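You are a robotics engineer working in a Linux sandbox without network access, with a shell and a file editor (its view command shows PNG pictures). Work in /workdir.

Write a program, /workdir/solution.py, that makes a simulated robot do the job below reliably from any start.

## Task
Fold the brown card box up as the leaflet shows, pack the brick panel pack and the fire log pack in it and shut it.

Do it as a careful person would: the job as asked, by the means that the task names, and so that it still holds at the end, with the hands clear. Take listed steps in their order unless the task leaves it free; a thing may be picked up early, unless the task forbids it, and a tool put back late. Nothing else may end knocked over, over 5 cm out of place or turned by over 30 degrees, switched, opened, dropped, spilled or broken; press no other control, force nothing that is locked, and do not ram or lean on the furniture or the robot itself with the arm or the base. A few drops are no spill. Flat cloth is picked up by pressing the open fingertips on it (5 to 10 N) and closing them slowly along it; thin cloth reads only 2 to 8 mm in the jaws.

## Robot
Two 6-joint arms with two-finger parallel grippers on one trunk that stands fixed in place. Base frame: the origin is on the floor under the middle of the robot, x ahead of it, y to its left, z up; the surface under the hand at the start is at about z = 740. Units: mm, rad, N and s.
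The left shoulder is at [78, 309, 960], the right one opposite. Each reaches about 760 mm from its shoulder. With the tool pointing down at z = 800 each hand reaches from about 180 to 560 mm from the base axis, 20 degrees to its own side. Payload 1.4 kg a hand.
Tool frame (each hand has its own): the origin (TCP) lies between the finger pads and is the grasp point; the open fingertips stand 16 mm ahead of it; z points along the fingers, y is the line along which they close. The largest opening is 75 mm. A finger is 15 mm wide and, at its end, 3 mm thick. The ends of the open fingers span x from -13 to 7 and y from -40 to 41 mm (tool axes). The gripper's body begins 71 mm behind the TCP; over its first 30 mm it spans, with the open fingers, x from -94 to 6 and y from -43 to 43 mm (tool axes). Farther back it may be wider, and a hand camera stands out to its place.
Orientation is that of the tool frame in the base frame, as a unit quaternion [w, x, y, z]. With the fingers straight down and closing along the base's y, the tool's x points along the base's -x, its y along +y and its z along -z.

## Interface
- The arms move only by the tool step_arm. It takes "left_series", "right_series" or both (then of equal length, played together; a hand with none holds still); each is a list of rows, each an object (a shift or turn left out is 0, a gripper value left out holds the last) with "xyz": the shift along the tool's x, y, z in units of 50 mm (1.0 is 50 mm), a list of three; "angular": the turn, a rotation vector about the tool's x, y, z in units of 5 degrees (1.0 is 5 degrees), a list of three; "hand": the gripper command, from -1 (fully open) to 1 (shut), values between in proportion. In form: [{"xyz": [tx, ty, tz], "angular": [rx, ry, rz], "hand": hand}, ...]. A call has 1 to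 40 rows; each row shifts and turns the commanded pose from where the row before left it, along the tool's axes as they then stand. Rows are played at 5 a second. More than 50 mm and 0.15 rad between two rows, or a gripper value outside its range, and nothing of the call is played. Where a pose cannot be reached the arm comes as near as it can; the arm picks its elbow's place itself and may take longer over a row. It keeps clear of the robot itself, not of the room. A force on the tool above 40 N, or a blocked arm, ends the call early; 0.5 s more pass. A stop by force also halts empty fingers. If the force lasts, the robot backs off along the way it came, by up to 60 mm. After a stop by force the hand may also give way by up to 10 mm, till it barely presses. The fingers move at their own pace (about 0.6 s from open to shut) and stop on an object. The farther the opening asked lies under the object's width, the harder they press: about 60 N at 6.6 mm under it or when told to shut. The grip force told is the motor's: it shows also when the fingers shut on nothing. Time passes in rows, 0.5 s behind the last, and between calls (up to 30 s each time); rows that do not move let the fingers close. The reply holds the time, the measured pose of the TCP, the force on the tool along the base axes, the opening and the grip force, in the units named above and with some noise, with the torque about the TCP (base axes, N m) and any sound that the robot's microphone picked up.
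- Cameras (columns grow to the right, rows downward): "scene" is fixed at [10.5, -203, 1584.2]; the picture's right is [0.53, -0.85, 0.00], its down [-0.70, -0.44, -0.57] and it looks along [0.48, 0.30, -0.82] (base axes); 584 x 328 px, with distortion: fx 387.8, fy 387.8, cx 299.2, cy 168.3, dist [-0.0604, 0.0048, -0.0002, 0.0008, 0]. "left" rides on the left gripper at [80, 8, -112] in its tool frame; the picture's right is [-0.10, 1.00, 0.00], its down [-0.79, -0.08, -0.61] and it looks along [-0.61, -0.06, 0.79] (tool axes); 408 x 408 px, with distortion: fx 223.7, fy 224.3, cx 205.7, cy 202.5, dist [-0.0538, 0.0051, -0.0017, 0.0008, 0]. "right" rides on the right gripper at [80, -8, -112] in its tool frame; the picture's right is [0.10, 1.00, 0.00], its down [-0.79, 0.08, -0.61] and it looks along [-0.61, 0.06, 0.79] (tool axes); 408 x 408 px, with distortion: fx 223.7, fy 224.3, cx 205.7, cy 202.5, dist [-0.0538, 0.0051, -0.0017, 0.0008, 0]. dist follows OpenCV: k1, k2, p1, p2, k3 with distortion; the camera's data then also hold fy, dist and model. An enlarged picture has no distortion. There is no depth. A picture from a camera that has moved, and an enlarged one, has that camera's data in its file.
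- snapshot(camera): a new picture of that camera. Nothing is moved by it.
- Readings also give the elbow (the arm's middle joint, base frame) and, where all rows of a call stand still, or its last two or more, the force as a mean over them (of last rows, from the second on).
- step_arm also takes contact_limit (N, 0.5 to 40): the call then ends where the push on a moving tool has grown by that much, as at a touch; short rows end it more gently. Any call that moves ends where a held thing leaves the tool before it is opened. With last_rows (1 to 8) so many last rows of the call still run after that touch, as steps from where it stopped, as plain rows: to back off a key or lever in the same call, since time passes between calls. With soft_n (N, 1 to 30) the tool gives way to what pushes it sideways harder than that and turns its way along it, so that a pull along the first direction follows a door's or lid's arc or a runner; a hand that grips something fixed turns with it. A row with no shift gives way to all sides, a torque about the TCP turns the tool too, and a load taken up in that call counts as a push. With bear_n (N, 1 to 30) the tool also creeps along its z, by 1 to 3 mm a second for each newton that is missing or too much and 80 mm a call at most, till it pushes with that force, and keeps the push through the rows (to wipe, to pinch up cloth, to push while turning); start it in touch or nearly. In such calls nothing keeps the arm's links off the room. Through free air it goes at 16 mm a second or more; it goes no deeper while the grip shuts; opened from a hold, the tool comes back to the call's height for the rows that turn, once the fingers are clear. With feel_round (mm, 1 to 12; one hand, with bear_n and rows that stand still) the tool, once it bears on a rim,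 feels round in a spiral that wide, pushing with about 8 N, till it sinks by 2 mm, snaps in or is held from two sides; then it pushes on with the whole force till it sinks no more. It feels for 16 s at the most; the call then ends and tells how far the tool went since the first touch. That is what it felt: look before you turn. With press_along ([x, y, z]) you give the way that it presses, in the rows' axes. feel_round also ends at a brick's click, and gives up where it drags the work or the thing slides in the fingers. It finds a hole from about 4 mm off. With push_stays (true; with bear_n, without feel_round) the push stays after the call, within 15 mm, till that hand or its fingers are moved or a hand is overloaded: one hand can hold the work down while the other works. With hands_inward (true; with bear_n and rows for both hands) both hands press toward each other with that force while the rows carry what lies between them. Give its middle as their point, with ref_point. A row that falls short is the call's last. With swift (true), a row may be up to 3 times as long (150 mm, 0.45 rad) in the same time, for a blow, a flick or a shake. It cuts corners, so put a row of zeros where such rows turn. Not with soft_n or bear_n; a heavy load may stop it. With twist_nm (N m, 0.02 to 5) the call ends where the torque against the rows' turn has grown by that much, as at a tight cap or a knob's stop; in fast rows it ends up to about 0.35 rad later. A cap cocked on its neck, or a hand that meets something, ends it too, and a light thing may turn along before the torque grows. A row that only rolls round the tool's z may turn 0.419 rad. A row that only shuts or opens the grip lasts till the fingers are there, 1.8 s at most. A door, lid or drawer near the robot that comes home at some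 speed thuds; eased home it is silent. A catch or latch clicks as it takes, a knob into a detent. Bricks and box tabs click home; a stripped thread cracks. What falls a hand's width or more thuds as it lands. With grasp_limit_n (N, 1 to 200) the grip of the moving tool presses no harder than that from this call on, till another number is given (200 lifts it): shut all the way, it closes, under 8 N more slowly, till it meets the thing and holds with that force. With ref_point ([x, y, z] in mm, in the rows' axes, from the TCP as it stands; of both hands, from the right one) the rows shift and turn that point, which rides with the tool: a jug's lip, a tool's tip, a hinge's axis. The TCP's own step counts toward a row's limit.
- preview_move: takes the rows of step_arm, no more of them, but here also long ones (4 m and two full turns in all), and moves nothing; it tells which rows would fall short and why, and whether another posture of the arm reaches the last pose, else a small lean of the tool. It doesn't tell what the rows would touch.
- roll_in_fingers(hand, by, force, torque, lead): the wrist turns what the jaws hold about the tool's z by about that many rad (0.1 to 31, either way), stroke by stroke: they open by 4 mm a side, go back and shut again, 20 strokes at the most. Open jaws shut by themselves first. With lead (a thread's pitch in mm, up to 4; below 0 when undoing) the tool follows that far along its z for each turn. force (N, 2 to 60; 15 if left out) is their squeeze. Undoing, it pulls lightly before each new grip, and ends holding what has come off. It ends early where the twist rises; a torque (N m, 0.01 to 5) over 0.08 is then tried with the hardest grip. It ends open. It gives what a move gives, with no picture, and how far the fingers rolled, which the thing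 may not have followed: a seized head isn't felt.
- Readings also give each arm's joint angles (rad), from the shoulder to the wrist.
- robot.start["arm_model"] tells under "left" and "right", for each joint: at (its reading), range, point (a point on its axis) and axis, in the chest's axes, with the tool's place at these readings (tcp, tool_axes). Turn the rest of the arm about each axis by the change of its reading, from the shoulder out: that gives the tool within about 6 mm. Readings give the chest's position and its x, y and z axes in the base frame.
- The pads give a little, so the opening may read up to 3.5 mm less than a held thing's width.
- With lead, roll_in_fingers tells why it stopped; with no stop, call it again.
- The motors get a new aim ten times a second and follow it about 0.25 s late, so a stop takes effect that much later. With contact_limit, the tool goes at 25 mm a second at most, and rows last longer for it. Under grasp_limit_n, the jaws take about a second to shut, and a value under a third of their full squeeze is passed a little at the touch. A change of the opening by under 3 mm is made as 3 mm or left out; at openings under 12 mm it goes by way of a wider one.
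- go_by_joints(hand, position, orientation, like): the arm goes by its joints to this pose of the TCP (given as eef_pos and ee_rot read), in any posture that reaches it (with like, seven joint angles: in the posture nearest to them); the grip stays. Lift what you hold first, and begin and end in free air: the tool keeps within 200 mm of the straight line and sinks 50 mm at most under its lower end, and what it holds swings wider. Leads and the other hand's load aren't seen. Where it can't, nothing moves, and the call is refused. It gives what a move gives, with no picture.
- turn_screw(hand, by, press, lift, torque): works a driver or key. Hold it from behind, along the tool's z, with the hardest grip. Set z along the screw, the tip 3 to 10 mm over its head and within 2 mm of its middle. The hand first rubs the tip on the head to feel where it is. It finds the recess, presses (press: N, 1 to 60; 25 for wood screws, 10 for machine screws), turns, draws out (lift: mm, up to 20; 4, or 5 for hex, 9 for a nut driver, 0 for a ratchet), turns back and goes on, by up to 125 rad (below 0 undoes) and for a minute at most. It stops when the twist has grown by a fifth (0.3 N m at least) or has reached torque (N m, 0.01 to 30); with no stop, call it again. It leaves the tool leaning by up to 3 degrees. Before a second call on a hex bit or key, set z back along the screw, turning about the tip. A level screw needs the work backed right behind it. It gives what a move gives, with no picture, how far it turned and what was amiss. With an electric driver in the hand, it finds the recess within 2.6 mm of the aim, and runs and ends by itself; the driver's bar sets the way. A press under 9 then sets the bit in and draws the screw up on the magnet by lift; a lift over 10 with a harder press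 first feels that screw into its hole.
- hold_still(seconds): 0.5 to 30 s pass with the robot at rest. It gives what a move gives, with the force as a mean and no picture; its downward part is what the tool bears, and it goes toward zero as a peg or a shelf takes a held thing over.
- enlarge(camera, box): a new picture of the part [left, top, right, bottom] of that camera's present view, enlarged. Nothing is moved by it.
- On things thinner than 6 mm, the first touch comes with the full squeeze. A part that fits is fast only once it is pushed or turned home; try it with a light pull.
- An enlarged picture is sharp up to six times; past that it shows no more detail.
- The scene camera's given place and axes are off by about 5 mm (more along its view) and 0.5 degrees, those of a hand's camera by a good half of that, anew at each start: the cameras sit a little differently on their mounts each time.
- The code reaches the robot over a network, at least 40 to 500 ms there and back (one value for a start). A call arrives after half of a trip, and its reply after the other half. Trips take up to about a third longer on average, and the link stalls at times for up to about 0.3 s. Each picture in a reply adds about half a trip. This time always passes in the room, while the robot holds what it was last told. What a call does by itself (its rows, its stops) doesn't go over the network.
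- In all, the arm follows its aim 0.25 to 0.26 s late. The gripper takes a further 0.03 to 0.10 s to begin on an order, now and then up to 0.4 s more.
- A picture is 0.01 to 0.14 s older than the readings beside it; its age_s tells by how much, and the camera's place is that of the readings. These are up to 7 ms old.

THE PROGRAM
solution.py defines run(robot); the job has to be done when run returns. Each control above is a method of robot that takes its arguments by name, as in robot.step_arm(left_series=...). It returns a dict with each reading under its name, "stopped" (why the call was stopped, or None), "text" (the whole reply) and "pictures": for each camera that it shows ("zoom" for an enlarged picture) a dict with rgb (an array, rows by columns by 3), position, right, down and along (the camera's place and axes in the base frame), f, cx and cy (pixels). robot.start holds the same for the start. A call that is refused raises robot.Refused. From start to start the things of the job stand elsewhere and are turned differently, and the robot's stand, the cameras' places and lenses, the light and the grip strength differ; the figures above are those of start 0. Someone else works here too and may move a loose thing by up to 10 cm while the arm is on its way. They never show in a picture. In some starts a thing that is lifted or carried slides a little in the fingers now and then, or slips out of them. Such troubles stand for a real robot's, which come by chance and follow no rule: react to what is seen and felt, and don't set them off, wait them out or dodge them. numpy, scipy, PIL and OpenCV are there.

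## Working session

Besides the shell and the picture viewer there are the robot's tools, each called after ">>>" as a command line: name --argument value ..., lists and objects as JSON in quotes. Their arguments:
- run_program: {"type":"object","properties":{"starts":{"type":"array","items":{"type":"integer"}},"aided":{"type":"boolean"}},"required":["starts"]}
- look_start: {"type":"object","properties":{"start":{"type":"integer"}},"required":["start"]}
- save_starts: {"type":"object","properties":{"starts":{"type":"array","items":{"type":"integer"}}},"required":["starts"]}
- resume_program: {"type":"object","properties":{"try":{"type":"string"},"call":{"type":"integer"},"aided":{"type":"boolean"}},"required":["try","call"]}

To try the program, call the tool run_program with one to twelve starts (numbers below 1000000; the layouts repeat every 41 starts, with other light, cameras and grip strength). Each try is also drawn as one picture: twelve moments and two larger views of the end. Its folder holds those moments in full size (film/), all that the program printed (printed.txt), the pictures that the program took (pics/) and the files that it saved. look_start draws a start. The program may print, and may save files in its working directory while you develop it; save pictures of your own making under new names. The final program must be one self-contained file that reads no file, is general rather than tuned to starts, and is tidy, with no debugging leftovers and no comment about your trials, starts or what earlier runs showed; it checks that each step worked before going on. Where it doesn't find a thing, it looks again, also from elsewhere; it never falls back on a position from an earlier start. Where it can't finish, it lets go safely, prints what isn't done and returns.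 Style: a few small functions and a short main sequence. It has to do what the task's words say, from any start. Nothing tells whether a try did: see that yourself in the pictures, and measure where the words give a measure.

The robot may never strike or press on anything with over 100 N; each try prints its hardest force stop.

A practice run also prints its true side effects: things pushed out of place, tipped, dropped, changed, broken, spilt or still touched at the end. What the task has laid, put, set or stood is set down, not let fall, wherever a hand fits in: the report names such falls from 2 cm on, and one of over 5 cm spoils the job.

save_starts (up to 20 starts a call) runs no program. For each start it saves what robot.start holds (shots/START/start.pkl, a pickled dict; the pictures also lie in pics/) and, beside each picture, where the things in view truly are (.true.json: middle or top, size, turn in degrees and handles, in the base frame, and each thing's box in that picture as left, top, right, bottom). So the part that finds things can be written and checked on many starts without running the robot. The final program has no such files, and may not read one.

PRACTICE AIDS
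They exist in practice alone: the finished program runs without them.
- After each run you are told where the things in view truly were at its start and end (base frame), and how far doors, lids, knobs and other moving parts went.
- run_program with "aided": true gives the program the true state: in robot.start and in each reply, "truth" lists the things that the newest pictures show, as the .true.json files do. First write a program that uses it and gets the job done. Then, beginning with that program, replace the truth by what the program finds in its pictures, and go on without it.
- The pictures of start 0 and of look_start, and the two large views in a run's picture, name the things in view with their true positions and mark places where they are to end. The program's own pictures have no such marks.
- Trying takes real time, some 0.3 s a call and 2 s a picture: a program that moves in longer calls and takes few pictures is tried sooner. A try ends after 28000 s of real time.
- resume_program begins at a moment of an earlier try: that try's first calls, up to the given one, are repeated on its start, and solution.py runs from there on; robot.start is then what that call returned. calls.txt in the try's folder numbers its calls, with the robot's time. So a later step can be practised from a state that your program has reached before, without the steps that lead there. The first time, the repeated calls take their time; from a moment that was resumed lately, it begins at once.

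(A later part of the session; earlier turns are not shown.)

```bash
cd /workdir && cat src/00_head.py src/05_model.py src/08_hand.py src/10_arm.py src/20_cell.py
```

```text
"""Fold the card box as the leaflet shows, pack the two packs and shut the lid. Units: mm, N, s; angles in degrees
unless they are joint angles or rotation vectors (rad)."""
import re

import cv2
import numpy as np
from scipy.optimize import least_squares
from scipy.spatial.transform import Rotation as Rot

TABLE = 740.0
UP = np.array([0.0, 0.0, 1.0])
DOWN = np.diag([-1.0, 1.0, -1.0])       # the tool pointing straight down, its camera toward the robot
TIP = np.array([0.0, 0.0, 16.0])        # the end of the shut fingers in the tool frame


class Failed(Exception):
    """A step did not work and could not be made good."""


def vec(*values):
    return np.array(values, float)


def unit(v):
    return v / (np.linalg.norm(v, axis=-1, keepdims=True) + 1e-12)


def rmat(v):
    return cv2.Rodrigues(np.asarray(v, float))[0]


def rvec(R):
    return Rot.from_matrix(R).as_rotvec()


def rx(angle):
    return rmat([np.radians(angle), 0, 0])


def ry(angle):
    return rmat([0, np.radians(angle), 0])


def rz(angle):
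    return rmat([0, 0, np.radians(angle)])


def cosd(angle):
    return np.cos(np.radians(angle))


def sind(angle):
    return np.sin(np.radians(angle))


THICK = 2.8


def mirrored(half):
    return half + [(u, -v) for u, v in half[::-1]]


def box_panels():
    """name: (parent, a point of the crease, its axis, outline); u runs from the front wall to the lid, v to the left."""
    panels = {
        'floor': (None, (0, 0), (0, 0), mirrored([(-64, 76.5), (64, 76.5)])),
        'front': ('floor', (-64, 0), (0, 1), mirrored([(-115, 77), (-64, 77)])),
        'top': ('front', (-115, 0), (0, 1), mirrored([(-122, 73.5), (-115, 73.5)])),
        'inner': ('top', (-122, 0), (0, 1), mirrored([(-170, 24), (-173, 26.5), (-173, 57.5), (-170, 60),
                                                       (-170, 70.5), (-122, 73.5)])),
        'back': ('floor', (64, 0), (0, -1), mirrored([(64, 76.3), (115, 76.3)])),
        'lid': ('back', (115, 0), (0, -1), mirrored([(115, 72.3), (233, 72.3)])),
        'tuck': ('lid', (233, 0), (0, -1), mirrored([(233, 66.5), (275.5, 55)]))}
    ear = [(61, 79.5), (119.4, 79.5), (119.4, 114.8), (100, 125.2), (61, 125.2)]
    wing = [(121.3, 72), (226, 72), (210, 114.3), (168, 114.3), (153, 106.2), (139.7, 97.8), (130.5, 89.8), (124.4, 81.3)]
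    for s, name in ((1, 'left'), (-1, 'right')):
        panels[name + ' side'] = ('floor', (0, 76.5 * s), (s, 0), [(u, v * s) for u, v in
                                                                    [(-61, 76.5), (61, 76.5), (61, 127.3), (-61, 127.3)]])
        panels[name + ' front ear'] = (name + ' side', (-61, 0), (0, 1), [(-u, v * s) for u, v in ear])
        panels[name + ' back ear'] = (name + ' side', (61, 0), (0, -1), [(u, v * s) for u, v in ear])
        panels[name + ' wing'] = ('lid', (0, 72 * s), (s, 0), [(u, v * s) for u, v in wing])
    return panels


PANELS = box_panels()
SLOTS = [[(-59, 23.5 * s), (-54.5, 23.5 * s), (-54.5, 60 * s), (-59, 60 * s)] for s in (1, -1)]


def panel_frames(angles):
    """name: (R, t) that takes the panel from the flat blank to its place in the box frame."""
    frames = {'floor': (np.eye(3), np.zeros(3))}
    for name, (parent, point, axis, _) in PANELS.items():
        if parent:
            (R, t), point = frames[parent], vec(*point, THICK / 2)
            turn = rmat(vec(*axis, 0) * np.radians(angles.get(name, 0)))
            frames[name] = (R @ turn, t + R @ (point - turn @ point))
    return frames


def crease(name, angles, along=0):
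    """A point of the panel's crease, and the way in which the panel points when flat and when folded square."""
    parent, point, axis, _ = PANELS[name]
    R, t = panel_frames(angles)[parent]
    return R @ (vec(*point, THICK / 2) + along * np.abs(vec(*axis, 0))) + t, R @ np.cross(UP, vec(*axis, 0)), R @ UP


def project(pic, P, pose=None):
    pos, R = pose if pose is not None else cam_pose(pic)
    d = (P - pos) @ R
    z = np.maximum(d[..., 2], 1e-3)
    x, y = d[..., 0] / z, d[..., 1] / z
    if 'dist' in pic:
        k1, k2, p1, p2 = pic['dist'][:4]
        r2 = np.minimum(x * x + y * y, 4.0)
        g = 1 + k1 * r2 + k2 * r2 * r2
        x, y = x * g + 2 * p1 * x * y + p2 * (r2 + 2 * x * x), y * g + p1 * (r2 + 2 * y * y) + 2 * p2 * x * y
    return np.stack([pic['f'] * x + pic['cx'], pic.get('fy', pic['f']) * y + pic['cy']], -1)


def cam_pose(pic):
    return np.array(pic['position']), Rot.from_matrix(np.array([pic['right'], pic['down'], pic['along']]).T).as_matrix()


def block(xs, ys, zs):
    return np.array([(x, y, z) for x in xs for y in ys for z in zs], float)


def hand_solids(opening):
    """The hand as convex pieces, in tool axes from the tip."""
    sections = [(0, -5, 3), (-26, -29, 6), (-48, -50, 15), (-65, -93, 23.5), (-82, -93, 23.5)]   # z, least x, thickness
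    solids = [np.vstack([block((x, 6.5), (s * opening / 2, s * (opening / 2 + t)), (z,)) for z, x, t in pair])
              for s in (1, -1) for pair in zip(sections, sections[1:])]
    return solids + [block((-90, 7), (-44, 44), (-78, -102)), block((-93, -15), (-29, 29), (-102, -160))]




def tool(lean_x=0, lean_y=0, roll=0):
    """Tool axes: rolled from DOWN, then with the wrist leaning by so much toward x and y."""
    return rmat(np.radians(vec(-lean_y, lean_x, 0))) @ rz(roll) @ DOWN


def foremost(R, way, y=(-3, 3)):
    """The corner of the fingers' end that lies foremost along the way, from the tip."""
    corners = block((-5, 6.5), y, (0,)) @ R.T
    return corners[np.argmax(corners @ way)]
# ---------------------------------------------------------------- arms

JOINTS = [0, 1, 3, 4, 5, 6]
STIFFNESS = vec(80, 80, 80, 10, 10, 10) * 1000          # N mm / rad
SLACK = np.radians([0.16, 0.03, 0, 0.08, 0.12, 0.12])   # half the play between a motor and its link
DEAD_BAND = np.radians([0.5, 1.3, 0.9, 0.75, 0.8, 0.6])  # first guess of how far friction keeps a joint from its aim


class Arm:
    """One arm: its kinematics, its calibration, and rows that make up for the friction in its joints."""

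    def __init__(self, cell, side, start):
        self.cell, self.side, self.sign = cell, side, 1 if side == 'left' else -1
        model, chest = start['arm_model'][side], np.array(start['chest position'])
        self.rest = np.array(model['at'])[JOINTS]
        self.limits = np.array(model['range'])[JOINTS]
        self.points = np.array(model['point'])[JOINTS] + chest
        self.axes = unit(np.array(model['axis'])[JOINTS])
        self.rest_R = Rot.from_matrix(np.array(model['tool_axes']).T).as_matrix()
        self.rest_tip = np.array(model['tcp']) + chest + self.rest_R @ TIP
        position, R = cam_pose(start['pictures'][side])
        self.mount = (self.rest_R.T @ (position - self.rest_tip), self.rest_R.T @ R)
        self.offset = np.zeros(6)                       # true joint angles less the readings
        self.base = (np.zeros(3), np.eye(3))            # how the arm's foot is truly shifted and tilted
        self.lag = np.array([-DEAD_BAND, DEAD_BAND])    # aim less reading after a move backward, forward
        self.goal = self.rest.copy()                    # where the joints are meant to be (as read)
        self.aim = self.rest.copy()                     # where they are told to be
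        self.way = np.zeros(6)                          # the way in which each joint last went
        self.turned = self.rest.copy()                  # where it began to go that way
        self.load = np.zeros(6)                         # how far its aim lies beyond its goal, to push
        self.grip = 75.0

    def fk(self, q):
        """Tip, tool axes, and a point and the axis of each joint."""
        R, t, points, axes = np.eye(3), np.zeros(3), [], []
        for point, axis, turn in zip(self.points, self.axes, q - self.rest):
            points.append(R @ point + t)
            axes.append(R @ axis)
            Ri = rmat(axis * turn)
            t, R = t + R @ (point - Ri @ point), R @ Ri
        return R @ self.rest_tip + t, R @ self.rest_R, np.array(points), np.array(axes)

    def truly(self, q):
        """What fk gives, for the arm as it truly stands at these readings."""
        sag = vec(0, 0.007 * np.sin(q[1]), 0, 0.013 * np.sin(q[1:4].sum()) * np.sin(q[4]), 0, 0)
        tip, R, points, axes = self.fk(q + self.offset + sag)
        foot, (shift, tilt) = self.points[0], self.base
        return foot + shift + tilt @ (tip - foot), tilt @ R, foot + shift + (points - foot) @ tilt.T, axes @ tilt.T

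    def ik(self, p, R, q, margin=0.06):
        """Joint readings near q that truly put the tip at (p, R), and by how many mm they miss it."""
        low, high = self.limits[:, 0] + margin, self.limits[:, 1] - margin
        low[2] = 0.42
        for _ in range(40):
            tip, axes_now, points, axes = self.truly(q)
            error = np.r_[p - tip, 150 * cv2.Rodrigues(R @ axes_now.T)[0].ravel()]
            if np.linalg.norm(error) < 0.05:
                break
            J = np.vstack([np.cross(axes, tip - points).T, 150 * axes.T])
            step = np.linalg.solve(J.T @ J + 30 * np.eye(6), J.T @ error)
            before, q = q, np.clip(q + step * min(1, 0.5 / np.abs(step).max()), low, high)
            if np.abs(q - before).max() < 1e-4:
                break
        return q, np.linalg.norm(error)

    def motors(self):
        return np.array(self.cell.last[self.side + '_joint angles'])[JOINTS]

    def joints(self):
        return np.clip(self.turned, self.motors() - SLACK, self.motors() + SLACK)

    def pose(self):
        return self.truly(self.joints())[:2]

    def meant(self):
        return self.truly(self.goal)[:2]

    def camera(self, q):
        tip, R = self.truly(q)[:2]
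        return tip + R @ self.mount[0], R @ self.mount[1]

    def line(self, poses, pace):
        """Joint goals along straight lines through the poses, pace mm apart."""
        (p0, R0), q, goals = self.meant(), self.goal, []
        for p, R in poses:
            R = R0 if R is None else R
            turn = rvec(R0.T @ R)
            n = int(max(1, np.ceil(np.linalg.norm(p - p0) / pace), np.ceil(np.linalg.norm(turn) / min(0.1, pace / 150))))
            for s in np.arange(1, n + 1) / n:
                q, miss = self.ik(p0 + (p - p0) * s, R0 @ rmat(turn * s), q)
                if miss > 3:
                    raise Failed(f'the {self.side} arm cannot reach {np.round(p)}')
                goals.append(q)
            p0, R0 = p, R
        return goals

    def sweep(self, q, pace=35):
        """Joint goals on the straight way in joint space to q, easing out."""
        poses = [self.fk(self.goal + (q - self.goal) * s)[:2] for s in np.linspace(0, 1, 9)]
        length = max(max(np.linalg.norm(b[0] - a[0]) / pace, np.linalg.norm(rvec(a[1].T @ b[1])) / 0.1)
                     for a, b in zip(poses, poses[1:])) * 8
        shares = np.arange(1, int(length) + 2) / (int(length) + 1)
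        shares = np.r_[shares[:-1], 1 - shares[0] / 3, 1]
        return [self.goal + (q - self.goal) * s for s in shares]

    def command(self, aim, grip):
        """The rows of step_arm that take the commanded pose to these joint angles."""
        start, (p0, R0), (p1, R1) = self.aim, self.fk(self.aim)[:2], self.fk(aim)[:2]
        count, rows = 1 + int(max(np.linalg.norm(p1 - p0) / 46, np.linalg.norm(rvec(R0.T @ R1)) / 0.14)), []
        for share in np.arange(1, count + 1) / count:
            p1, R1 = self.fk(start + (aim - start) * share)[:2]
            rows.append({'xyz': list(R0.T @ (p1 - R1 @ TIP - p0 + R0 @ TIP) / 50), 'angular': list(np.degrees(rvec(R0.T @ R1)) / 5)})
            p0, R0 = p1, R1
        self.aim = aim
        if grip is not None:
            rows[0]['hand'] = 1 - grip / 37.5
        return rows

    def rows(self, goals, push=None):
        """Rows that take the joints through the goals, led by the friction's lag, pushing with the force `push`."""
        rows = []
        for q in goals:
            tip, _, points, axes = self.truly(q)
            load = np.zeros(6) if push is None else np.cross(axes, tip - points) @ push / STIFFNESS
            step, strain = q - self.goal, load - self.load
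            way = np.where(np.abs(step) > 4e-4, np.sign(step), np.where(np.abs(strain) > 2e-3, np.sign(strain), self.way))
            self.turned, self.way, self.load = np.where(way != self.way, self.goal, self.turned), way, load
            lead = load + self.lag.mean(0) + way * (self.lag[1] - self.lag[0]) / 2
            rows.append([np.clip(q + lead, self.limits[:, 0] + 0.02, self.limits[:, 1] - 0.02), None])
            self.goal = q
        return rows

    def run(self, goals, push=None, grip=None, rest=1):
        self.cell.play({self: self.with_grip(self.rows(goals, push), grip)}, rest)

    def clasp(self, force):
        """Shut the fingers with that force; tells the opening."""
        self.cell.play({self: self.with_grip([], 0)}, rest=7, grasp_limit_n=force)
        return self.cell.last[self.side + '_gripper_width']

    def with_grip(self, rows, grip=None):
        if grip is not None:
            rows = rows or [[self.aim, None]]
            rows[0][1] = self.grip = float(np.clip(grip, 0, 75))
        return rows

    def learn(self):
        """After a move through free air: note how far each joint lags its aim."""
        lag = self.aim - self.joints()
        for j in np.flatnonzero(self.way):
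            k = int(self.way[j] > 0)
            guess = self.way[j] * DEAD_BAND[j]
            self.lag[k, j] += 0.7 * (np.clip(lag[j], guess - 0.02, guess + 0.02) - self.lag[k, j])

    def settle(self, tolerance=1.2, tries=4):
        """In free air: nudge the joints till the tip is where it is meant to be."""
        goal = self.goal
        for _ in range(tries):
            self.learn()
            if np.linalg.norm(self.pose()[0] - self.meant()[0]) < tolerance:
                break
            now = self.joints()
            self.goal = np.where(np.abs(goal - now) > 0.0015, now, goal)
            self.run([goal], rest=2)

    def move(self, *poses, pace=12, push=None, grip=None, settle=False):
        self.run(self.line(poses, pace), push, grip)
        if settle:
            self.settle()

    def travel(self, p, R, grip=None, settle=True):
        q, miss = self.ik(p, R, self.goal)
        if miss > 3:
            raise Failed(f'the {self.side} arm cannot reach {np.round(p)}')
        self.run(self.sweep(q), grip=grip, rest=2)
        if settle:
            self.settle()

    def reaches(self, poses):
        q = self.rest
        for p, R in poses:
            q, miss = self.ik(p, R, q, margin=0.16)
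            if miss > 0.5:
                return False
        return True

    def follow(self, steps, pace=12, rest=1):
        """Go through (position, axes, force[, opening]) of the box frame in one call."""
        cell, rows = self.cell, []
        for p, R, push, *grip in steps:
            goals = self.line([(cell.at(*p), None if R is None else cell.turn @ R)], pace)
            rows += self.with_grip(self.rows(goals, cell.turn @ push), *grip)
        self.cell.play({self: rows}, rest)

    def insist(self, way, force, most):
        """Push harder along the way till the tip is where it is meant to be; tells how far short it stays."""
        (tip, _, points, axes), way = self.truly(self.goal), self.cell.turn @ way
        give = np.sum((np.cross(axes, tip - points) @ way) ** 2 / STIFFNESS)
        while (short := (tip - self.pose()[0]) @ way) > 1.5 and force < most:
            force = min(most, force + max(0.5, short / give))
            self.run([self.goal], push=way * force, rest=2)
        return short


class Cell:
    """The robot with both arms, its last readings, and the place of the box."""

    def __init__(self, robot):
        self.robot, self.last = robot, robot.start
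        self.left, self.right = Arm(self, 'left', robot.start), Arm(self, 'right', robot.start)
        self.arms = (self.left, self.right)
        self.angles = dict.fromkeys(PANELS, 0.0)

    def play(self, series, rest=1, **options):
        """Play each arm's [aim, opening] together. Card that slides out between the fingers is no reason to stop."""
        count = max(map(len, series.values())) + rest
        series = {arm: rows + [[rows[-1][0], None]] * (count - len(rows)) for arm, rows in series.items()}
        done = 0
        while done < count:
            calls, ends = {arm.side + '_series': [] for arm in series}, []
            while done + len(ends) < count and max(ends, default=0) < 36:
                parts = [arm.command(*rows[done + len(ends)]) for arm, rows in series.items()]
                for rows, part in zip(calls.values(), parts):
                    rows += part + [{'xyz': [0, 0, 0]}] * (max(map(len, parts)) - len(part))
                ends.append(len(rows))
            self.last = self.robot.step_arm(**calls, **options)
            stop = self.last['stopped'] or ('out of reach' if 'out of reach' in self.last['text'] else '')
            if stop:
                for arm in series:
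                    arm.aim = arm.motors()
                if 'left the tool' not in stop:
                    for arm in series:
                        arm.goal = arm.aim
                    raise Failed('a move was stopped: ' + stop)
                ends = [end for end in ends if end < int(re.search(r'row (\d+)', stop).group(1))]
            done += len(ends)

    def snapshot(self, camera):
        return self.robot.snapshot(camera=camera)['pictures'][camera]

    def at(self, *p):
        return self.origin + self.turn @ vec(*p)

    def local(self, p):
        return (p - self.origin) @ self.turn

    @property
    def heading(self):
        return np.degrees(np.arctan2(self.turn[1, 0], self.turn[0, 0]))
```

```bash
cd /workdir && cat src/30_calib.py src/50_fold.py
```

```text
# ---------------------------------------------------------------- calibration on the flat blank

def flat_outline(step=4):
    """Points on the outline of the flat blank, their outward normals, and whether they face open table."""
    sheet = np.zeros((2400, 4000), np.uint8)
    outlines = [panel[3] for panel in PANELS.values()]
    for outline, value in [(o, 1) for o in outlines] + [(o, 0) for o in SLOTS]:
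        cv2.fillPoly(sheet, [np.round((np.array(outline) + [190, 150]) * 8).astype(np.int32)], value)

    def card(p):
        return sheet[int((p[1] + 150) * 8), int((p[0] + 190) * 8)]

    points, normals, clear = [], [], []
    for outline in outlines + SLOTS:
        for a, b in zip(np.array(outline, float), np.roll(outline, -1, 0)):
            count, normal = int(np.linalg.norm(b - a) / step), unit(vec(b[1] - a[1], a[0] - b[0]))
            for p in a + np.outer((np.arange(count) + 0.5) / max(count, 1), b - a):
                if card(p - normal) != card(p + normal):
                    out = normal if card(p - normal) else -normal
                    points.append([*p, THICK])
                    normals.append([*out, 0])
                    clear.append(not card(p + 6 * out))
    return np.array(points), np.array(normals), np.array(clear)


FLAT = flat_outline()


def brownness(rgb):
    rgb = rgb.astype(np.float32)
    return (rgb[..., 0] - rgb[..., 2]) / (rgb.sum(-1) + 30)


def own_hand_mask(pic, arm):
    mask = np.zeros(pic['rgb'].shape[:2], np.uint8)
    for solid in hand_solids(arm.grip):
        solid = np.c_[solid[:, :2], np.maximum(solid[:, 2], -125)]
        cv2.fillConvexPoly(mask, cv2.convexHull(project(pic, solid, arm.mount).clip(-999, 999).astype(np.int32)), 1)
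    return cv2.dilate(mask, np.ones((15, 15)))


def sample(image, xy, interpolation=cv2.INTER_LINEAR):
    xy = xy.astype(np.float32)
    return cv2.remap(image, xy[..., 0], xy[..., 1], interpolation, borderMode=cv2.BORDER_REPLICATE)


def fit_flat(pic, pose, hidden, radii=(30, 22, 14, 8, 5, 3, 2, 2)):
    """The camera's pose in the frame of the flat blank, its square-root information, and the share of edges found."""
    points, normals, clear = FLAT
    rgb = pic['rgb'].astype(np.float32)
    coarse = cv2.GaussianBlur(brownness(rgb), (0, 0), 0.7)
    fine = cv2.GaussianBlur(rgb[..., 0] - rgb[..., 2], (0, 0), 0.6) / 400

    def moved(x):
        return pose[0] + x[:3], rmat(x[3:]) @ pose[1]

    x = np.zeros(6)
    for radius in radii:
        uv = project(pic, points, moved(x))
        along = project(pic, points + np.cross(normals, UP), moved(x)) - uv
        out = unit(np.c_[along[:, 1], -along[:, 0]])
        out *= np.sign(((project(pic, points + normals, moved(x)) - uv) * out).sum(1))[:, None]
        seen = (uv > 3).all(1) & (uv < np.array(fine.shape[::-1]) - 4).all(1) & (clear | (radius < 6))
        seen &= ((points - moved(x)[0]) @ moved(x)[1][:, 2] > 20) & (sample(hidden, uv[None], cv2.INTER_NEAREST)[0] == 0)
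        steps = np.arange(-radius - 1, radius + 1.1, 0.25)
        grid = uv[:, None] + steps[None, :, None] * out[:, None]
        profile = sample(coarse if radius > 2 else fine, grid)
        drop = (profile[:, :-8] - profile[:, 8:]) * (sample(hidden, grid, cv2.INTER_NEAREST)[:, 4:-4] == 0)
        best = np.argmax(drop * (1 - 0.4 * np.abs(steps[4:-4]) / radius), 1)
        use = seen & (drop[np.arange(len(best)), best] > 0.03)
        if use.sum() < 25:
            return None
        target = uv + steps[4:-4][best, None] * out

        def misfit(x):
            return np.r_[((project(pic, points[use], moved(x)) - target[use]) * out[use]).sum(1), x[:3] / 20, x[3:] / 0.08]

        result = least_squares(misfit, x, loss='cauchy', f_scale=max(0.4, radius / 5), x_scale=[1, 1, 1, .005, .005, .005])
        x = result.x
    return moved(x), np.sum(np.abs(misfit(x)[:-6]) < 0.8), seen.sum()


def solve_calibration(cell, looks):
    """Joint offsets, camera mounts and arm feet that best explain the looks (arm, joints, camera in the box frame)."""
    mounts = [arm.mount for arm in cell.arms]
    origin, turn = cell.origin, cell.turn
    spread = np.r_[(0.3, 0.3, 0.002) if getattr(cell, 'trust', 0) else (30, 30, 0.1),
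                   np.tile([.015, .02, .03, .035, .035, .03, 2, 2, 2, .005, .005, .005, 6, 6, 6, .01, .01], 2)]

    def misfit(x):
        y = x * spread
        cell.origin, cell.turn = origin + [y[0], y[1], 0], rmat(UP * y[2]) @ turn
        for arm, mount, z in zip(cell.arms, mounts, y[3:].reshape(2, -1)):
            arm.offset, arm.mount, arm.base = z[:6], (mount[0] + z[6:9], rmat(z[9:12]) @ mount[1]), (z[12:15], rmat([*z[15:], 0]))
        errors = [x]
        for arm, q, (position, R) in looks:
            p, axes = arm.camera(q)
            lever = -arm.mount[0] @ arm.mount[1]
            errors += [(p + axes @ lever - cell.at(*position + R @ lever)) / 0.6, rvec(axes @ (cell.turn @ R).T) / 0.004]
        return np.concatenate(errors)

    result = least_squares(misfit, np.zeros(len(spread)))
    return misfit(result.x)[len(spread):].reshape(-1, 6)


def park(arm):
    s = 1 if arm.side == 'left' else -1
    arm.travel(vec(290, 330 * s, 990), ry(-15) @ DOWN, settle=False)


def calibrate(cell):
    looks = []
    for arm, other, s in ((cell.left, cell.right, 1), (cell.right, cell.left, -1)):
        park(other)
        heading = np.degrees(np.arctan2(*(cell.origin - arm.points[0])[1::-1]))
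        for u, v, z, *attitude in [(0, 0, 130, -20, 0, 0), (60, 40, 70, -12, 33, 40), (-40, 60, 60, -10, -28, -40),
                                   (60, -40, 60, -10, 0, -70), (-30, -40, 60, -45, 0, 0), (0, 40, 50, 0, 10, 70)]:
            p, R = cell.at(u, v, z), rz(heading) @ tool(*attitude)
            if arm.ik(p, R, arm.goal)[1] > 1:
                continue
            arm.travel(p, R, grip=0)
            cell.last = cell.robot.hold_still(seconds=0.6)
            pic = cell.snapshot(arm.side)
            position, axes = arm.camera(arm.joints())
            fit = fit_flat(pic, (cell.local(position), cell.turn.T @ axes), own_hand_mask(pic, arm))
            if fit and fit[1] > max(60, 0.6 * fit[2]):
                looks.append((arm, arm.joints(), fit[0]))
    res = solve_calibration(cell, looks)
    cell.looks = looks
    log('calib rms', res.std(0), [(np.degrees(a.offset), a.mount[0], a.base[0]) for a in cell.arms], cell.origin, np.degrees(rvec(cell.turn)))
    park(cell.right)




# ---------------------------------------------------------------- folding

def within_reach(arm, R, *points):
    """These tool axes, leaning toward the arm's foot as far as it takes to reach all the points (box frame)."""
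    cell = arm.cell
    back = unit((cell.local(arm.points[0]) - points[0]) * [1, 1, 0])
    for lean in range(0, 45, 3):
        leaning = rmat(np.cross(UP, back) * np.radians(lean)) @ R
        if arm.reaches([(cell.at(*p), cell.turn @ leaning) for p in points]):
            return leaning
    raise Failed(f'the {arm.side} arm cannot reach the box at {np.round(points[0])}')


def go(arm, p, R, height, grip=0):
    """Up to that height, over, and down to the point p of the box frame."""
    cell = arm.cell
    rise(arm, height)
    arm.travel(cell.at(*p[:2], height), cell.turn @ R, grip=grip, settle=False)
    arm.move((cell.at(*p), None), pace=20, settle=True)


def rise(arm, height):
    p = arm.meant()[0]
    if p[2] < TABLE + height - 1:
        arm.move((p + UP * min(10, TABLE + height - p[2]), None), (vec(*p[:2], TABLE + height), None), pace=20)


def hold(arm, u, v, R, height=75, force=20):
    """Press the shut fingers on the card."""
    R = within_reach(arm, R, vec(u, v, 0), vec(u, v, height))
    p = vec(u, v, THICK - foremost(R, -UP)[2])
    go(arm, p + 7 * UP, R, height)
    arm.follow([(p, None, -UP * f) for f in (1, force / 2, force)], pace=4)


def lift(arm, hinge, out, length, R, height=75, top=70, squeeze=7, force=3.5):
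    """Raise a flap that lies flat: the pad of one open finger presses on its edge and swings it up."""
    cell = arm.cell
    y = 20 * np.sign(R[:, 1] @ out)
    hinge = vec(*hinge[:2], 0) - foremost(R, -UP, (y,)) + UP * 3 * abs(R[2, 1])
    go(arm, hinge + out * (length + 7) + 5 * UP, R, height, grip=40)
    arm.follow([(hinge + out * (length + 7), None, -UP * down) for down in (1, 5)], pace=3, rest=2)
    hinge[2] = cell.local(arm.pose()[0])[2]
    for inward, down in ((4, 1.5), (2, 6), (squeeze, 6)):
        arm.follow([(hinge + out * length, None, -out * inward - UP * down)], pace=2, rest=2)
    seat = cell.local(arm.pose()[0]) - hinge - out * length
    steps = []
    for a in range(10, top + 1, 10):
        along, across = out * cosd(a) + UP * sind(a), UP * cosd(a) - out * sind(a)
        steps.append((hinge + along * length, None, across * min(a / 4, force) - along * squeeze))
    arm.follow(steps, pace=50, rest=0)
    end = cell.local(arm.pose()[0]) - hinge
    log('   seat', seat, 'end r %.1f a %.0f' % (np.hypot(end @ out, end[2]), np.degrees(np.arctan2(end[2], end @ out))))
    return (cell.local(arm.meant()[0]) - hinge - end) @ along < 10 and end @ out > 0


def swing(arm, hinge, flat, square, radius, first, last, R0, force, most, R1=None):
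    """Push a flap round its crease with the shut fingers, from the first angle to the last."""
    steps = []
    for a in np.linspace(first, last, int(abs(last - first) / 8) + 2):
        across = square * cosd(a) - flat * sind(a)
        R = R0 if R1 is None else R0 @ rmat(rvec(R0.T @ R1) * np.clip((a - 50) / 100, 0, 1))
        p = hinge + radius * (flat * cosd(a) + square * sind(a)) - across * (THICK / 2 + foremost(R, across) @ across)
        steps.append((p, R, across * force * min(1, abs(a - first) / 50)))
    arm.follow(steps)
    if most:
        return arm.insist(across, force, most)


def drag(cell, origin, heading, grips, height=85, force=9):
    """Slide the box to that place with both hands' fingers pressed on it.
    grips: arm: (u, v, the tool's lean and roll in the room at the start, and at the end)."""
    for arm, (u, v, begin, _) in grips.items():
        hold(arm, u, v, cell.turn.T @ tool(*begin), height, force)
    start, first = cell.origin, cell.heading
    count = int(max(np.linalg.norm(origin - start) / 10, abs(heading - first) / 4)) + 2
    series = {arm: [] for arm in grips}
    for share in np.arange(1, count + 1) / count:
        cell.origin, cell.turn = start + (origin - start) * share, rz(first + (heading - first) * share)
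        for arm, (u, v, begin, end) in grips.items():
            R = tool(*vec(*begin) + share * (vec(*end) - begin))
            p = cell.at(u, v, THICK - foremost(R, -UP)[2])
            series[arm] += arm.rows(arm.line([(p, R)], 50), force * (0.55 * unit(p - arm.meant()[0]) - UP))
    cell.play(series, rest=2)
    cell.play({arm: arm.rows(arm.line([(arm.pose()[0] + UP * z, None) for z in (4, 12, height)], 20)) for arm in grips})


def shift(arm, origin, heading, roll=0):
    """Take the box by the arm's own side wall and slide it to that place."""
    cell, p, R = arm.cell, vec(0, 76.5 * arm.sign, 30), tool(0, 0, roll)
    go(arm, p + vec(0, 7 * arm.sign, 0), R, 90, grip=60)
    arm.follow([(p, R, 0 * UP, 14)])
    width = arm.clasp(25)
    start, first, poses = cell.origin, cell.heading, []
    for share in np.linspace(0, 1, 13)[1:]:
        cell.origin, cell.turn = start + (origin - start) * share, rz(first + (heading - first) * share)
        poses.append((cell.at(*p), cell.turn @ R))
    arm.move(*poses, settle=True)
    arm.run([arm.goal], grip=50, rest=3)
    rise(arm, 90)
    return width
```

```bash
cd /workdir && cat dev/harness.py dev/s3.py
```

```text
import pickle, os, sys, time, copy
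np.set_printoptions(suppress=True, precision=1, linewidth=220)
LOG=open('log.txt','w') if '/runs/' in os.getcwd() else sys.stdout
def log(*a): print(*a,file=LOG,flush=True)
SH={'left side':'LS','right side':'RS','left front ear':'LF','right front ear':'RF','left back ear':'LB','right back ear':'RB','front wall':'FW','wall top':'WT','inner wall':'IW','back wall':'BW','lid':'LID','left lid wing':'LW','right lid wing':'RW','lid flap':'TF'}
def tru(r):
    o=[];b=''
    for t in r.get('truth',[]):
        n=t['name']
        if n=='brown card box': b=f"box({t['centre'][0]:.0f},{t['centre'][1]:.0f},{t['centre'][2]:.0f};{t['yaw']+90:.0f}" +(f" tilt{t['tilt']})" if t['tilt'] else ')')
        elif 'now' in t and abs(t['now'])>0.6: n=n[15:]; o.append(f"{SH.get(n,n)}={t['now']:.0f}")
    return b+' '+' '.join(sorted(o))
class Spy:
    def __init__(s,robot): s._r=robot; s.start=robot.start; s.Refused=robot.Refused; s.n=0; s.cell=None; s.pics=[]; s.truth=robot.start.get('truth'); s.verbose=True
    def __getattr__(s,name):
        def f(**kw):
            r=getattr(s._r,name)(**kw); s.n+=1; c=s.cell
            if r.get('truth'): s.truth=r['truth']
            ex=' | '.join(l for l in r['text'].split('\n') if not l.startswith(('left_','right_','chest','time','left joints','right joints','taken')))
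            if name in('snapshot','enlarge'):
                pic=list(r['pictures'].values())[0]; cam=kw['camera']
                arms={a.side:dict(q=a.joints(),pose=a.pose(),cam=a.camera(a.joints()),grip=a.grip) for a in c.arms} if c else None
                s.pics.append((cam,pic,arms,r.get('truth'),(getattr(c,'origin',None),getattr(c,'turn',None),dict(getattr(c,'angles',{})))))
                if s.verbose: log(f'  #{s.n} pic{len(s.pics)}',cam,tru(r))
            elif 'time' in r and c is not None:
                old=c.last; c.last=r; o=f"#{s.n} {r['time']:.0f}s"
                for a in c.arms:
                    if a.side+'_series' in kw or name!='step_arm':
                        p,R=a.pose(); pm,Rm=a.meant(); T=getattr(c,'turn',np.eye(3)); loc=c.local(p) if hasattr(c,'origin') else p
                        o+=f" {a.side[0].upper()}{loc} e{(p-pm)@T}"+(f" w{r[a.side+'_gripper_width']}" if 1<a.grip<74 or r[a.side+'_gripper_width']>1 and a.grip<1 else '')
                        if s.verbose==2: o+=f" F{np.array(r[a.side+'_force'])@T} lag{np.degrees(a.aim-a.joints())}"
                if s.verbose or (ex or r["stopped"]) and "left the tool" not in ex: log(o,tru(r),ex)
            return r
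        return f
    def save(s): pickle.dump(s.pics,open('out.pkl','wb'))
def freeze(c):
    d={k:v for k,v in c.__dict__.items() if k not in('robot','left','right','arms','last','looks')}
    return d,[{k:v for k,v in a.__dict__.items() if k!='cell'} for a in c.arms]
def checkpoint(c,name):
    if not isinstance(c.robot,Spy): return
    pickle.dump((c.robot.n,freeze(c),{k:v for k,v in c.last.items() if k!='pictures'}),open(f'ck_{name}.pkl','wb')); log(f'== checkpoint {name} call {c.robot.n}')
def thaw(robot,path):
    n,(d,arms),last=pickle.load(open(path,'rb')); c=Cell.__new__(Cell); c.__dict__.update(d); c.robot=robot; c.last=last
    c.arms=[]
    for a in arms: A=Arm.__new__(Arm); A.__dict__.update(a); A.cell=c; c.arms.append(A)
    c.left,c.right=c.arms=tuple(c.arms)
    if robot is not None: robot.n=n
    return c
def truth_frame(c):
    for t in c.robot.truth:
        if t['name']=='brown card box': c.origin=vec(*t['centre'][:2],TABLE); c.turn=rz(t['yaw']+90)
def run(robot):
    spy=Spy(robot); c=thaw(spy,CK) if CK else Cell(spy); spy.cell=c
    try: experiment(c)
    except Exception:
        import traceback; log(traceback.format_exc()[-900:])
    finally: spy.save()
LONG={'left side':'left side','right side':'right side','front wall':'front','wall top':'top','inner wall':'inner','back wall':'back','lid':'lid','lid flap':'tuck','left lid wing':'left wing','right lid wing':'right wing'}
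def sync(c,pose=True,**expect):
    """dev: take pose and angles from the truth"""
    if 'Fake' in type(c.robot._r).__name__:
        c.angles.update({k.replace('_',' '):v for k,v in expect.items()}); return
    if pose: truth_frame(c)
    for t in c.robot.truth:
        n=t['name'][15:]
        if 'now' in t and t['name'].startswith('brown card box'): c.angles[LONG.get(n,n)]=t['now']
def note(c,s): log('  >',s,f"#{c.robot.n}",tru({'truth':c.robot.truth}))
FAKE=lambda c:'Fake' in type(c.robot._r).__name__
def thing(c,name): return [t for t in c.robot.truth if t['name']==name][0]
def err(a): return a.cell.local(a.pose()[0])-a.cell.local(a.meant()[0])
def away(arm):
    rise(arm,95); arm.travel(vec(330,250*arm.sign,890),tool(0,10*arm.sign),settle=False)
def pick_to(c,arm,p,yaw,q,roll2,height=12,z=3.5):
    az=np.degrees(np.arctan2(*(p-arm.points[0])[1::-1])); roll=(yaw-az+90)%180-90+az
    for k in (0,8,16,24):
        R=tool(-k*cosd(az),-k*sind(az),roll)
        if arm.reaches([(p+UP*4,R),(p+UP*60,R)]): break
    rise(arm,90); arm.travel(p+UP*60,R,grip=75,settle=False); arm.move((p+UP*(z+k/6),None),settle=True)
    w=arm.clasp(12); note(c,f'clasp {w} lean {k}')
    arm.move((p+UP*(z+height+k),rz(roll)@rz(-roll)@R)); 
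    R2=rz(roll2-roll)@R
    for way in q[:-1]: arm.move((way+UP*(z+height+k),None),pace=20)
    arm.move((q[-1]+UP*(z+height+k),R2),(q[-1]+UP*(z+k/6),None),pace=20); arm.run([arm.goal],grip=75,rest=3); rise(arm,90)
def park_packs(c):
    for name,q in (('brick panel pack',[vec(350,-400,TABLE)]),):
        t=thing(c,name); pick_to(c,c.right,vec(*t['centre'][:2],TABLE),t['yaw']+(90 if 'fire' in name else 0),q,0)
    c.last=c.robot.step_arm(right_series=[{'xyz':[0,0,0]}],grasp_limit_n=200)
def side(c,arm,other):
    s=arm.sign; name=arm.side+' side'
    hold(other,0,-27*s,tool(-12,-17*s,0))
    h,f,q=crease(name,c.angles)
    for _ in range(4):
        ok=lift(arm,h,f,50.8,tool(0,6*s)); note(c,f'lift {ok}'); rise(arm,85); sync(c,**{name:35})
        if ok: break
    assert c.angles[name]>15
    R=tool(0,20*s)
    go(arm,h+f*62+UP*8,R,85)
    short=swing(arm,h,f,q,42,12,139,R,3,6); note(c,f'over {short:.1f}'); c.last=c.robot.hold_still(seconds=8)
    swing(arm,h,f,q,42,139,70,R,0,0); sync(c,**{name:82}); note(c,'rest'); rise(arm,80)
def ear(c,arm,e):
    s=arm.sign; name=f"{arm.side} {'back' if e>0 else 'front'} ear"; side=arm.side+' side'
    def pose(a,tilt=84):
        R,t=panel_frames({side:tilt,name:a})[name]
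        x,z=vec(-e,0,0),vec(0,-s,0)
        return R@vec(90*e,106*s,1.4)+t, ry(-8*max(0,1-a/60)*(e>0))@R@np.array([x,np.cross(z,x),z]).T
    ok=[a for a in range(0,161,5) if arm.reaches([(c.at(*pose(a)[0]),c.turn@pose(a)[1])]) or e<0 and a>90]
    first,last=(35,150) if e<0 else (0,max(ok))
    p=pose(0,c.angles[side])[0]+vec(0,5*s,0)
    go(arm,p,pose(first)[1],75,grip=60)
    arm.follow([(*pose(first),0*UP,10)],pace=8); w=arm.clasp(20); note(c,f'{name} {first} {last} pinch {w} e{err(arm)}')
    arm.follow([(*pose(a),0*UP) for a in np.linspace(first,last,15)[1:]],pace=20); note(c,f'{last} e{err(arm)}')
    c.last=c.robot.hold_still(seconds=8)
    arm.follow([(*pose(a,86),0*UP) for a in np.linspace(last,last*0.6,5)[1:]],pace=20)
    arm.run([arm.goal],grip=30,rest=2); rise(arm,85); sync(c,**{name:85}); note(c,'rest')
def flatten(c,arm):
    s=arm.sign; name=f"{arm.side} back ear"; R=tool(-6,0,0)
    def step(u,v,g,fu,fv,z=22): return vec(u,(v+g/2)*s,z),R,vec(fu,fv*s,0),g
    go(arm,step(104,44,70,0,0)[0],R,85,grip=70)
    for seg in ([(70,44,70,-1.3,0),(48,44,64,-1.3,.3)],[(35,48,42,-1,.5),(28,58,22,-.3,0)]):
        arm.follow([step(*x) for x in seg],pace=10); note(c,f'{name} {seg[-1][:2]} e{err(arm)}')
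    arm.follow([step(27,66,13,0,0)]); w=arm.clasp(25); note(c,f'pinch {w} e{err(arm)}')
    c.last=c.robot.hold_still(seconds=4)
    arm.follow([step(27,60,22,0,0)],rest=2); rise(arm,85); sync(c,**{name:90}); note(c,'rest')
def B(*a): return rz(-90)@tool(*a)
def front(c):
    L,R=c.arms; arm=R
    away(R); hold(L,6,32,B(0,24,0),85); note(c,'hold')
    for _ in range(3):
        ok=lift(arm,vec(-64,0,0),vec(-1,0,0),106,B(0,-6,0),top=60,squeeze=4,force=1.5); note(c,f'lift {ok}')
        arm.follow([(c.local(arm.meant()[0])+vec(-25,0,15),None,0*UP)]); sync(c,front=30); note(c,'rest')
        if ok: break
    assert c.angles['front']>15
    go(arm,*inner(-185,35,20,0,0,0)[:2],110); checkpoint(c,'under'); front2(c)
def inner(u,z,k,g,f,a):
    return vec(u-g/2*cosd(k),0,z-g/2*sind(k)),B(0,-k,0),f*vec(cosd(a),0,sind(a)),g
def front2(c):
    L,R=c.arms; arm=R
    arm.follow([inner(-185,11,20,0,0,0)]+[inner(-67-106*cosd(a),106*sind(a)-16,20,0,1.5,90-a) for a in range(15,56,10)]); sync(c,False,front=55); note(c,f'half e{err(arm)}')
    arm.follow([inner(-67-106*cosd(a),106*sind(a)-16,20,62,1.5,90-a) for a in range(60,91,10)]); sync(c,False,front=88); note(c,f'up e{err(arm)}')
    for seg in ([(-48,88,20,62,3,-20),(-33,78,20,62,3.5,-45)],[(-24,68,24,62,4,-70),(-21,57,25,56,4,-90)]):
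        arm.follow([inner(*x) for x in seg]); sync(c,False,top=40,inner=40); note(c,f'{seg[-1][:2]} e{err(arm)}')
    checkpoint(c,'over'); front3(c)
def tip(c,arm):
    p,R=arm.pose(); return c.local(p+R[:,1]*np.sign(R[:,1]@c.turn[:,0])*c.last[arm.side+'_gripper_width']/2)[[0,2]]
def front3(c):
    L,R=c.arms; arm=R
    for x in ((-30,54,22,56,7,-110),(-38,50,20,56,8,-110),(-42,44,18,56,8,-110),(-44,37,15,50,8,-110),(-47,30,10,44,6,-110)):
        arm.follow([inner(*x)],rest=2); note(c,f'{x[:2]} w{c.last["right_gripper_width"]} t{tip(c,arm)}')
    checkpoint(c,'hook'); front4(c)
def fine(c,s):
    if FAKE(c): return note(c,s)
    d={t['name'][15:]:t['now'] for t in c.robot.truth if 'now' in t}
    b=thing(c,'brown card box')
    log(' >',s,b['centre'],round(sum(d.get(k,0) for k in('front wall','wall top','inner wall')),1),[d.get(k) for k in('front wall','wall top','inner wall','left side','left front ear')],c.last['right_gripper_width'],tip(c,c.right))
def front4(c):
    L,R=c.arms; arm=R
    arm.follow([inner(-42,26,12,40,2,-100)],rest=2); fine(c,'x'); away(L)
    def at(g,k,z): return vec(-65.4-(53-z)*np.tan(np.radians(k))+g/2/cosd(k),0,z),B(0,k,0)
    arm.follow([(*at(32,5,24),-2*UP,32),(*at(24,10,24),-2*UP,24)],rest=3); fine(c,24); checkpoint(c,'ten'); front5(c)
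def front5(c):
    L,R=c.arms; arm=R
    def at(g,k,z): return vec(-65.4,0,53)+ry(k)@vec(g/2,0,z-53),B(0,k,0)
    def total(): sync(c,False); return sum(c.angles[k] for k in('front','top','inner'))
    sync(c); arm.follow([(*at(24,0,22),-2*UP,24),(*at(14,0,22),-1*UP)],rest=2); fine(c,'ready')
    c.play({arm:arm.with_grip(arm.rows([arm.goal],1*UP),0)},rest=2,grasp_limit_n=20); fine(c,f'clamp F{c.last["right_grip_force"]}')
    for N in (20,14,9):
      for f in ((14,22,28) if N==20 else (28,)):
        c.play({arm:arm.rows([arm.goal],-f*UP)},rest=2,grasp_limit_n=N); fine(c,f'down {f} {N} F{c.last["right_grip_force"]} {c.last["right_force"][2]}')
        if c.local(arm.pose()[0])[2]<12: break
      if c.local(arm.pose()[0])[2]<12: break
    z=c.local(arm.pose()[0])[2]+4; arm.follow([(*at(10,0,z),-12*UP),(*at(10,0,z),-3*UP)],rest=2); fine(c,'eased')
    arm.run([arm.goal],push=-UP,grip=19,rest=2); fine(c,'19')
    arm.run([arm.goal],grip=40,rest=3); fine(c,'open'); checkpoint(c,'stays')
    if total()>262:
        rise(arm,75); p=vec(-59,0,55); go(arm,p+6*UP,B(0,0,0),70)
        for f in (2,12,24,30):
            arm.follow([(p-2*UP,None,-UP*f)],pace=3,rest=2); fine(c,f'press {f} {c.local(arm.pose()[0])}')
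        arm.follow([(p,None,-10*UP),(p,None,0*UP),(p+UP*12,None,0*UP)]); fine(c,'off'); rise(arm,90); away(arm); checkpoint(c,'front')
def stage_a(c):
    L,R=c.arms
    park_packs(c); note(c,'parked')
    drag(c,vec(385,30,TABLE),0,{L:(0,100,(0,12,0),(0,12,0)),R:(0,-100,(0,-12,0),(0,-12,0))}); note(c,'dragged'); sync(c); checkpoint(c,'A')
def stage_sides(c):
    L,R=c.arms
    away(R); side(c,R,L); away(L); side(c,L,R); checkpoint(c,'sides')
def stage_ears(c):
    L,R=c.arms
    for arm,other in (c.arms,c.arms[::-1]):
        s=arm.sign; away(arm); hold(other,-103,-45*s,tool(-17,-25*s,90*s),90,12); ear(c,arm,1); away(other)
    for arm,other in (c.arms[::-1],c.arms):
        s=arm.sign; away(arm); hold(other,135,-25*s,tool(-10,-20*s,30*s),90,12); ear(c,arm,-1); away(other)
    away(L); checkpoint(c,'ears')
def to_b(c):
    L,R=c.arms
    w=shift(R,vec(375,-65,TABLE),90); note(c,f'shifted {w}'); sync(c); checkpoint(c,'B')
def experiment(c):
    c.robot.verbose=False; L,R=c.arms
    for a in c.arms: a.__dict__.setdefault('load',np.zeros(6))
    stages={'calib':[stage_a,stage_sides,stage_ears,to_b,front],'A':[stage_sides,stage_ears,to_b,front],'sides':[stage_ears,to_b,front],'A2':[stage_ears,to_b,front],'ears':[to_b,front],'B':[front],'under':[front2],'over':[front3],'hook':[front4],'ten':[front5]}
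    for f in stages[CK.split('ck_')[1][:-4]]: f(c)
```

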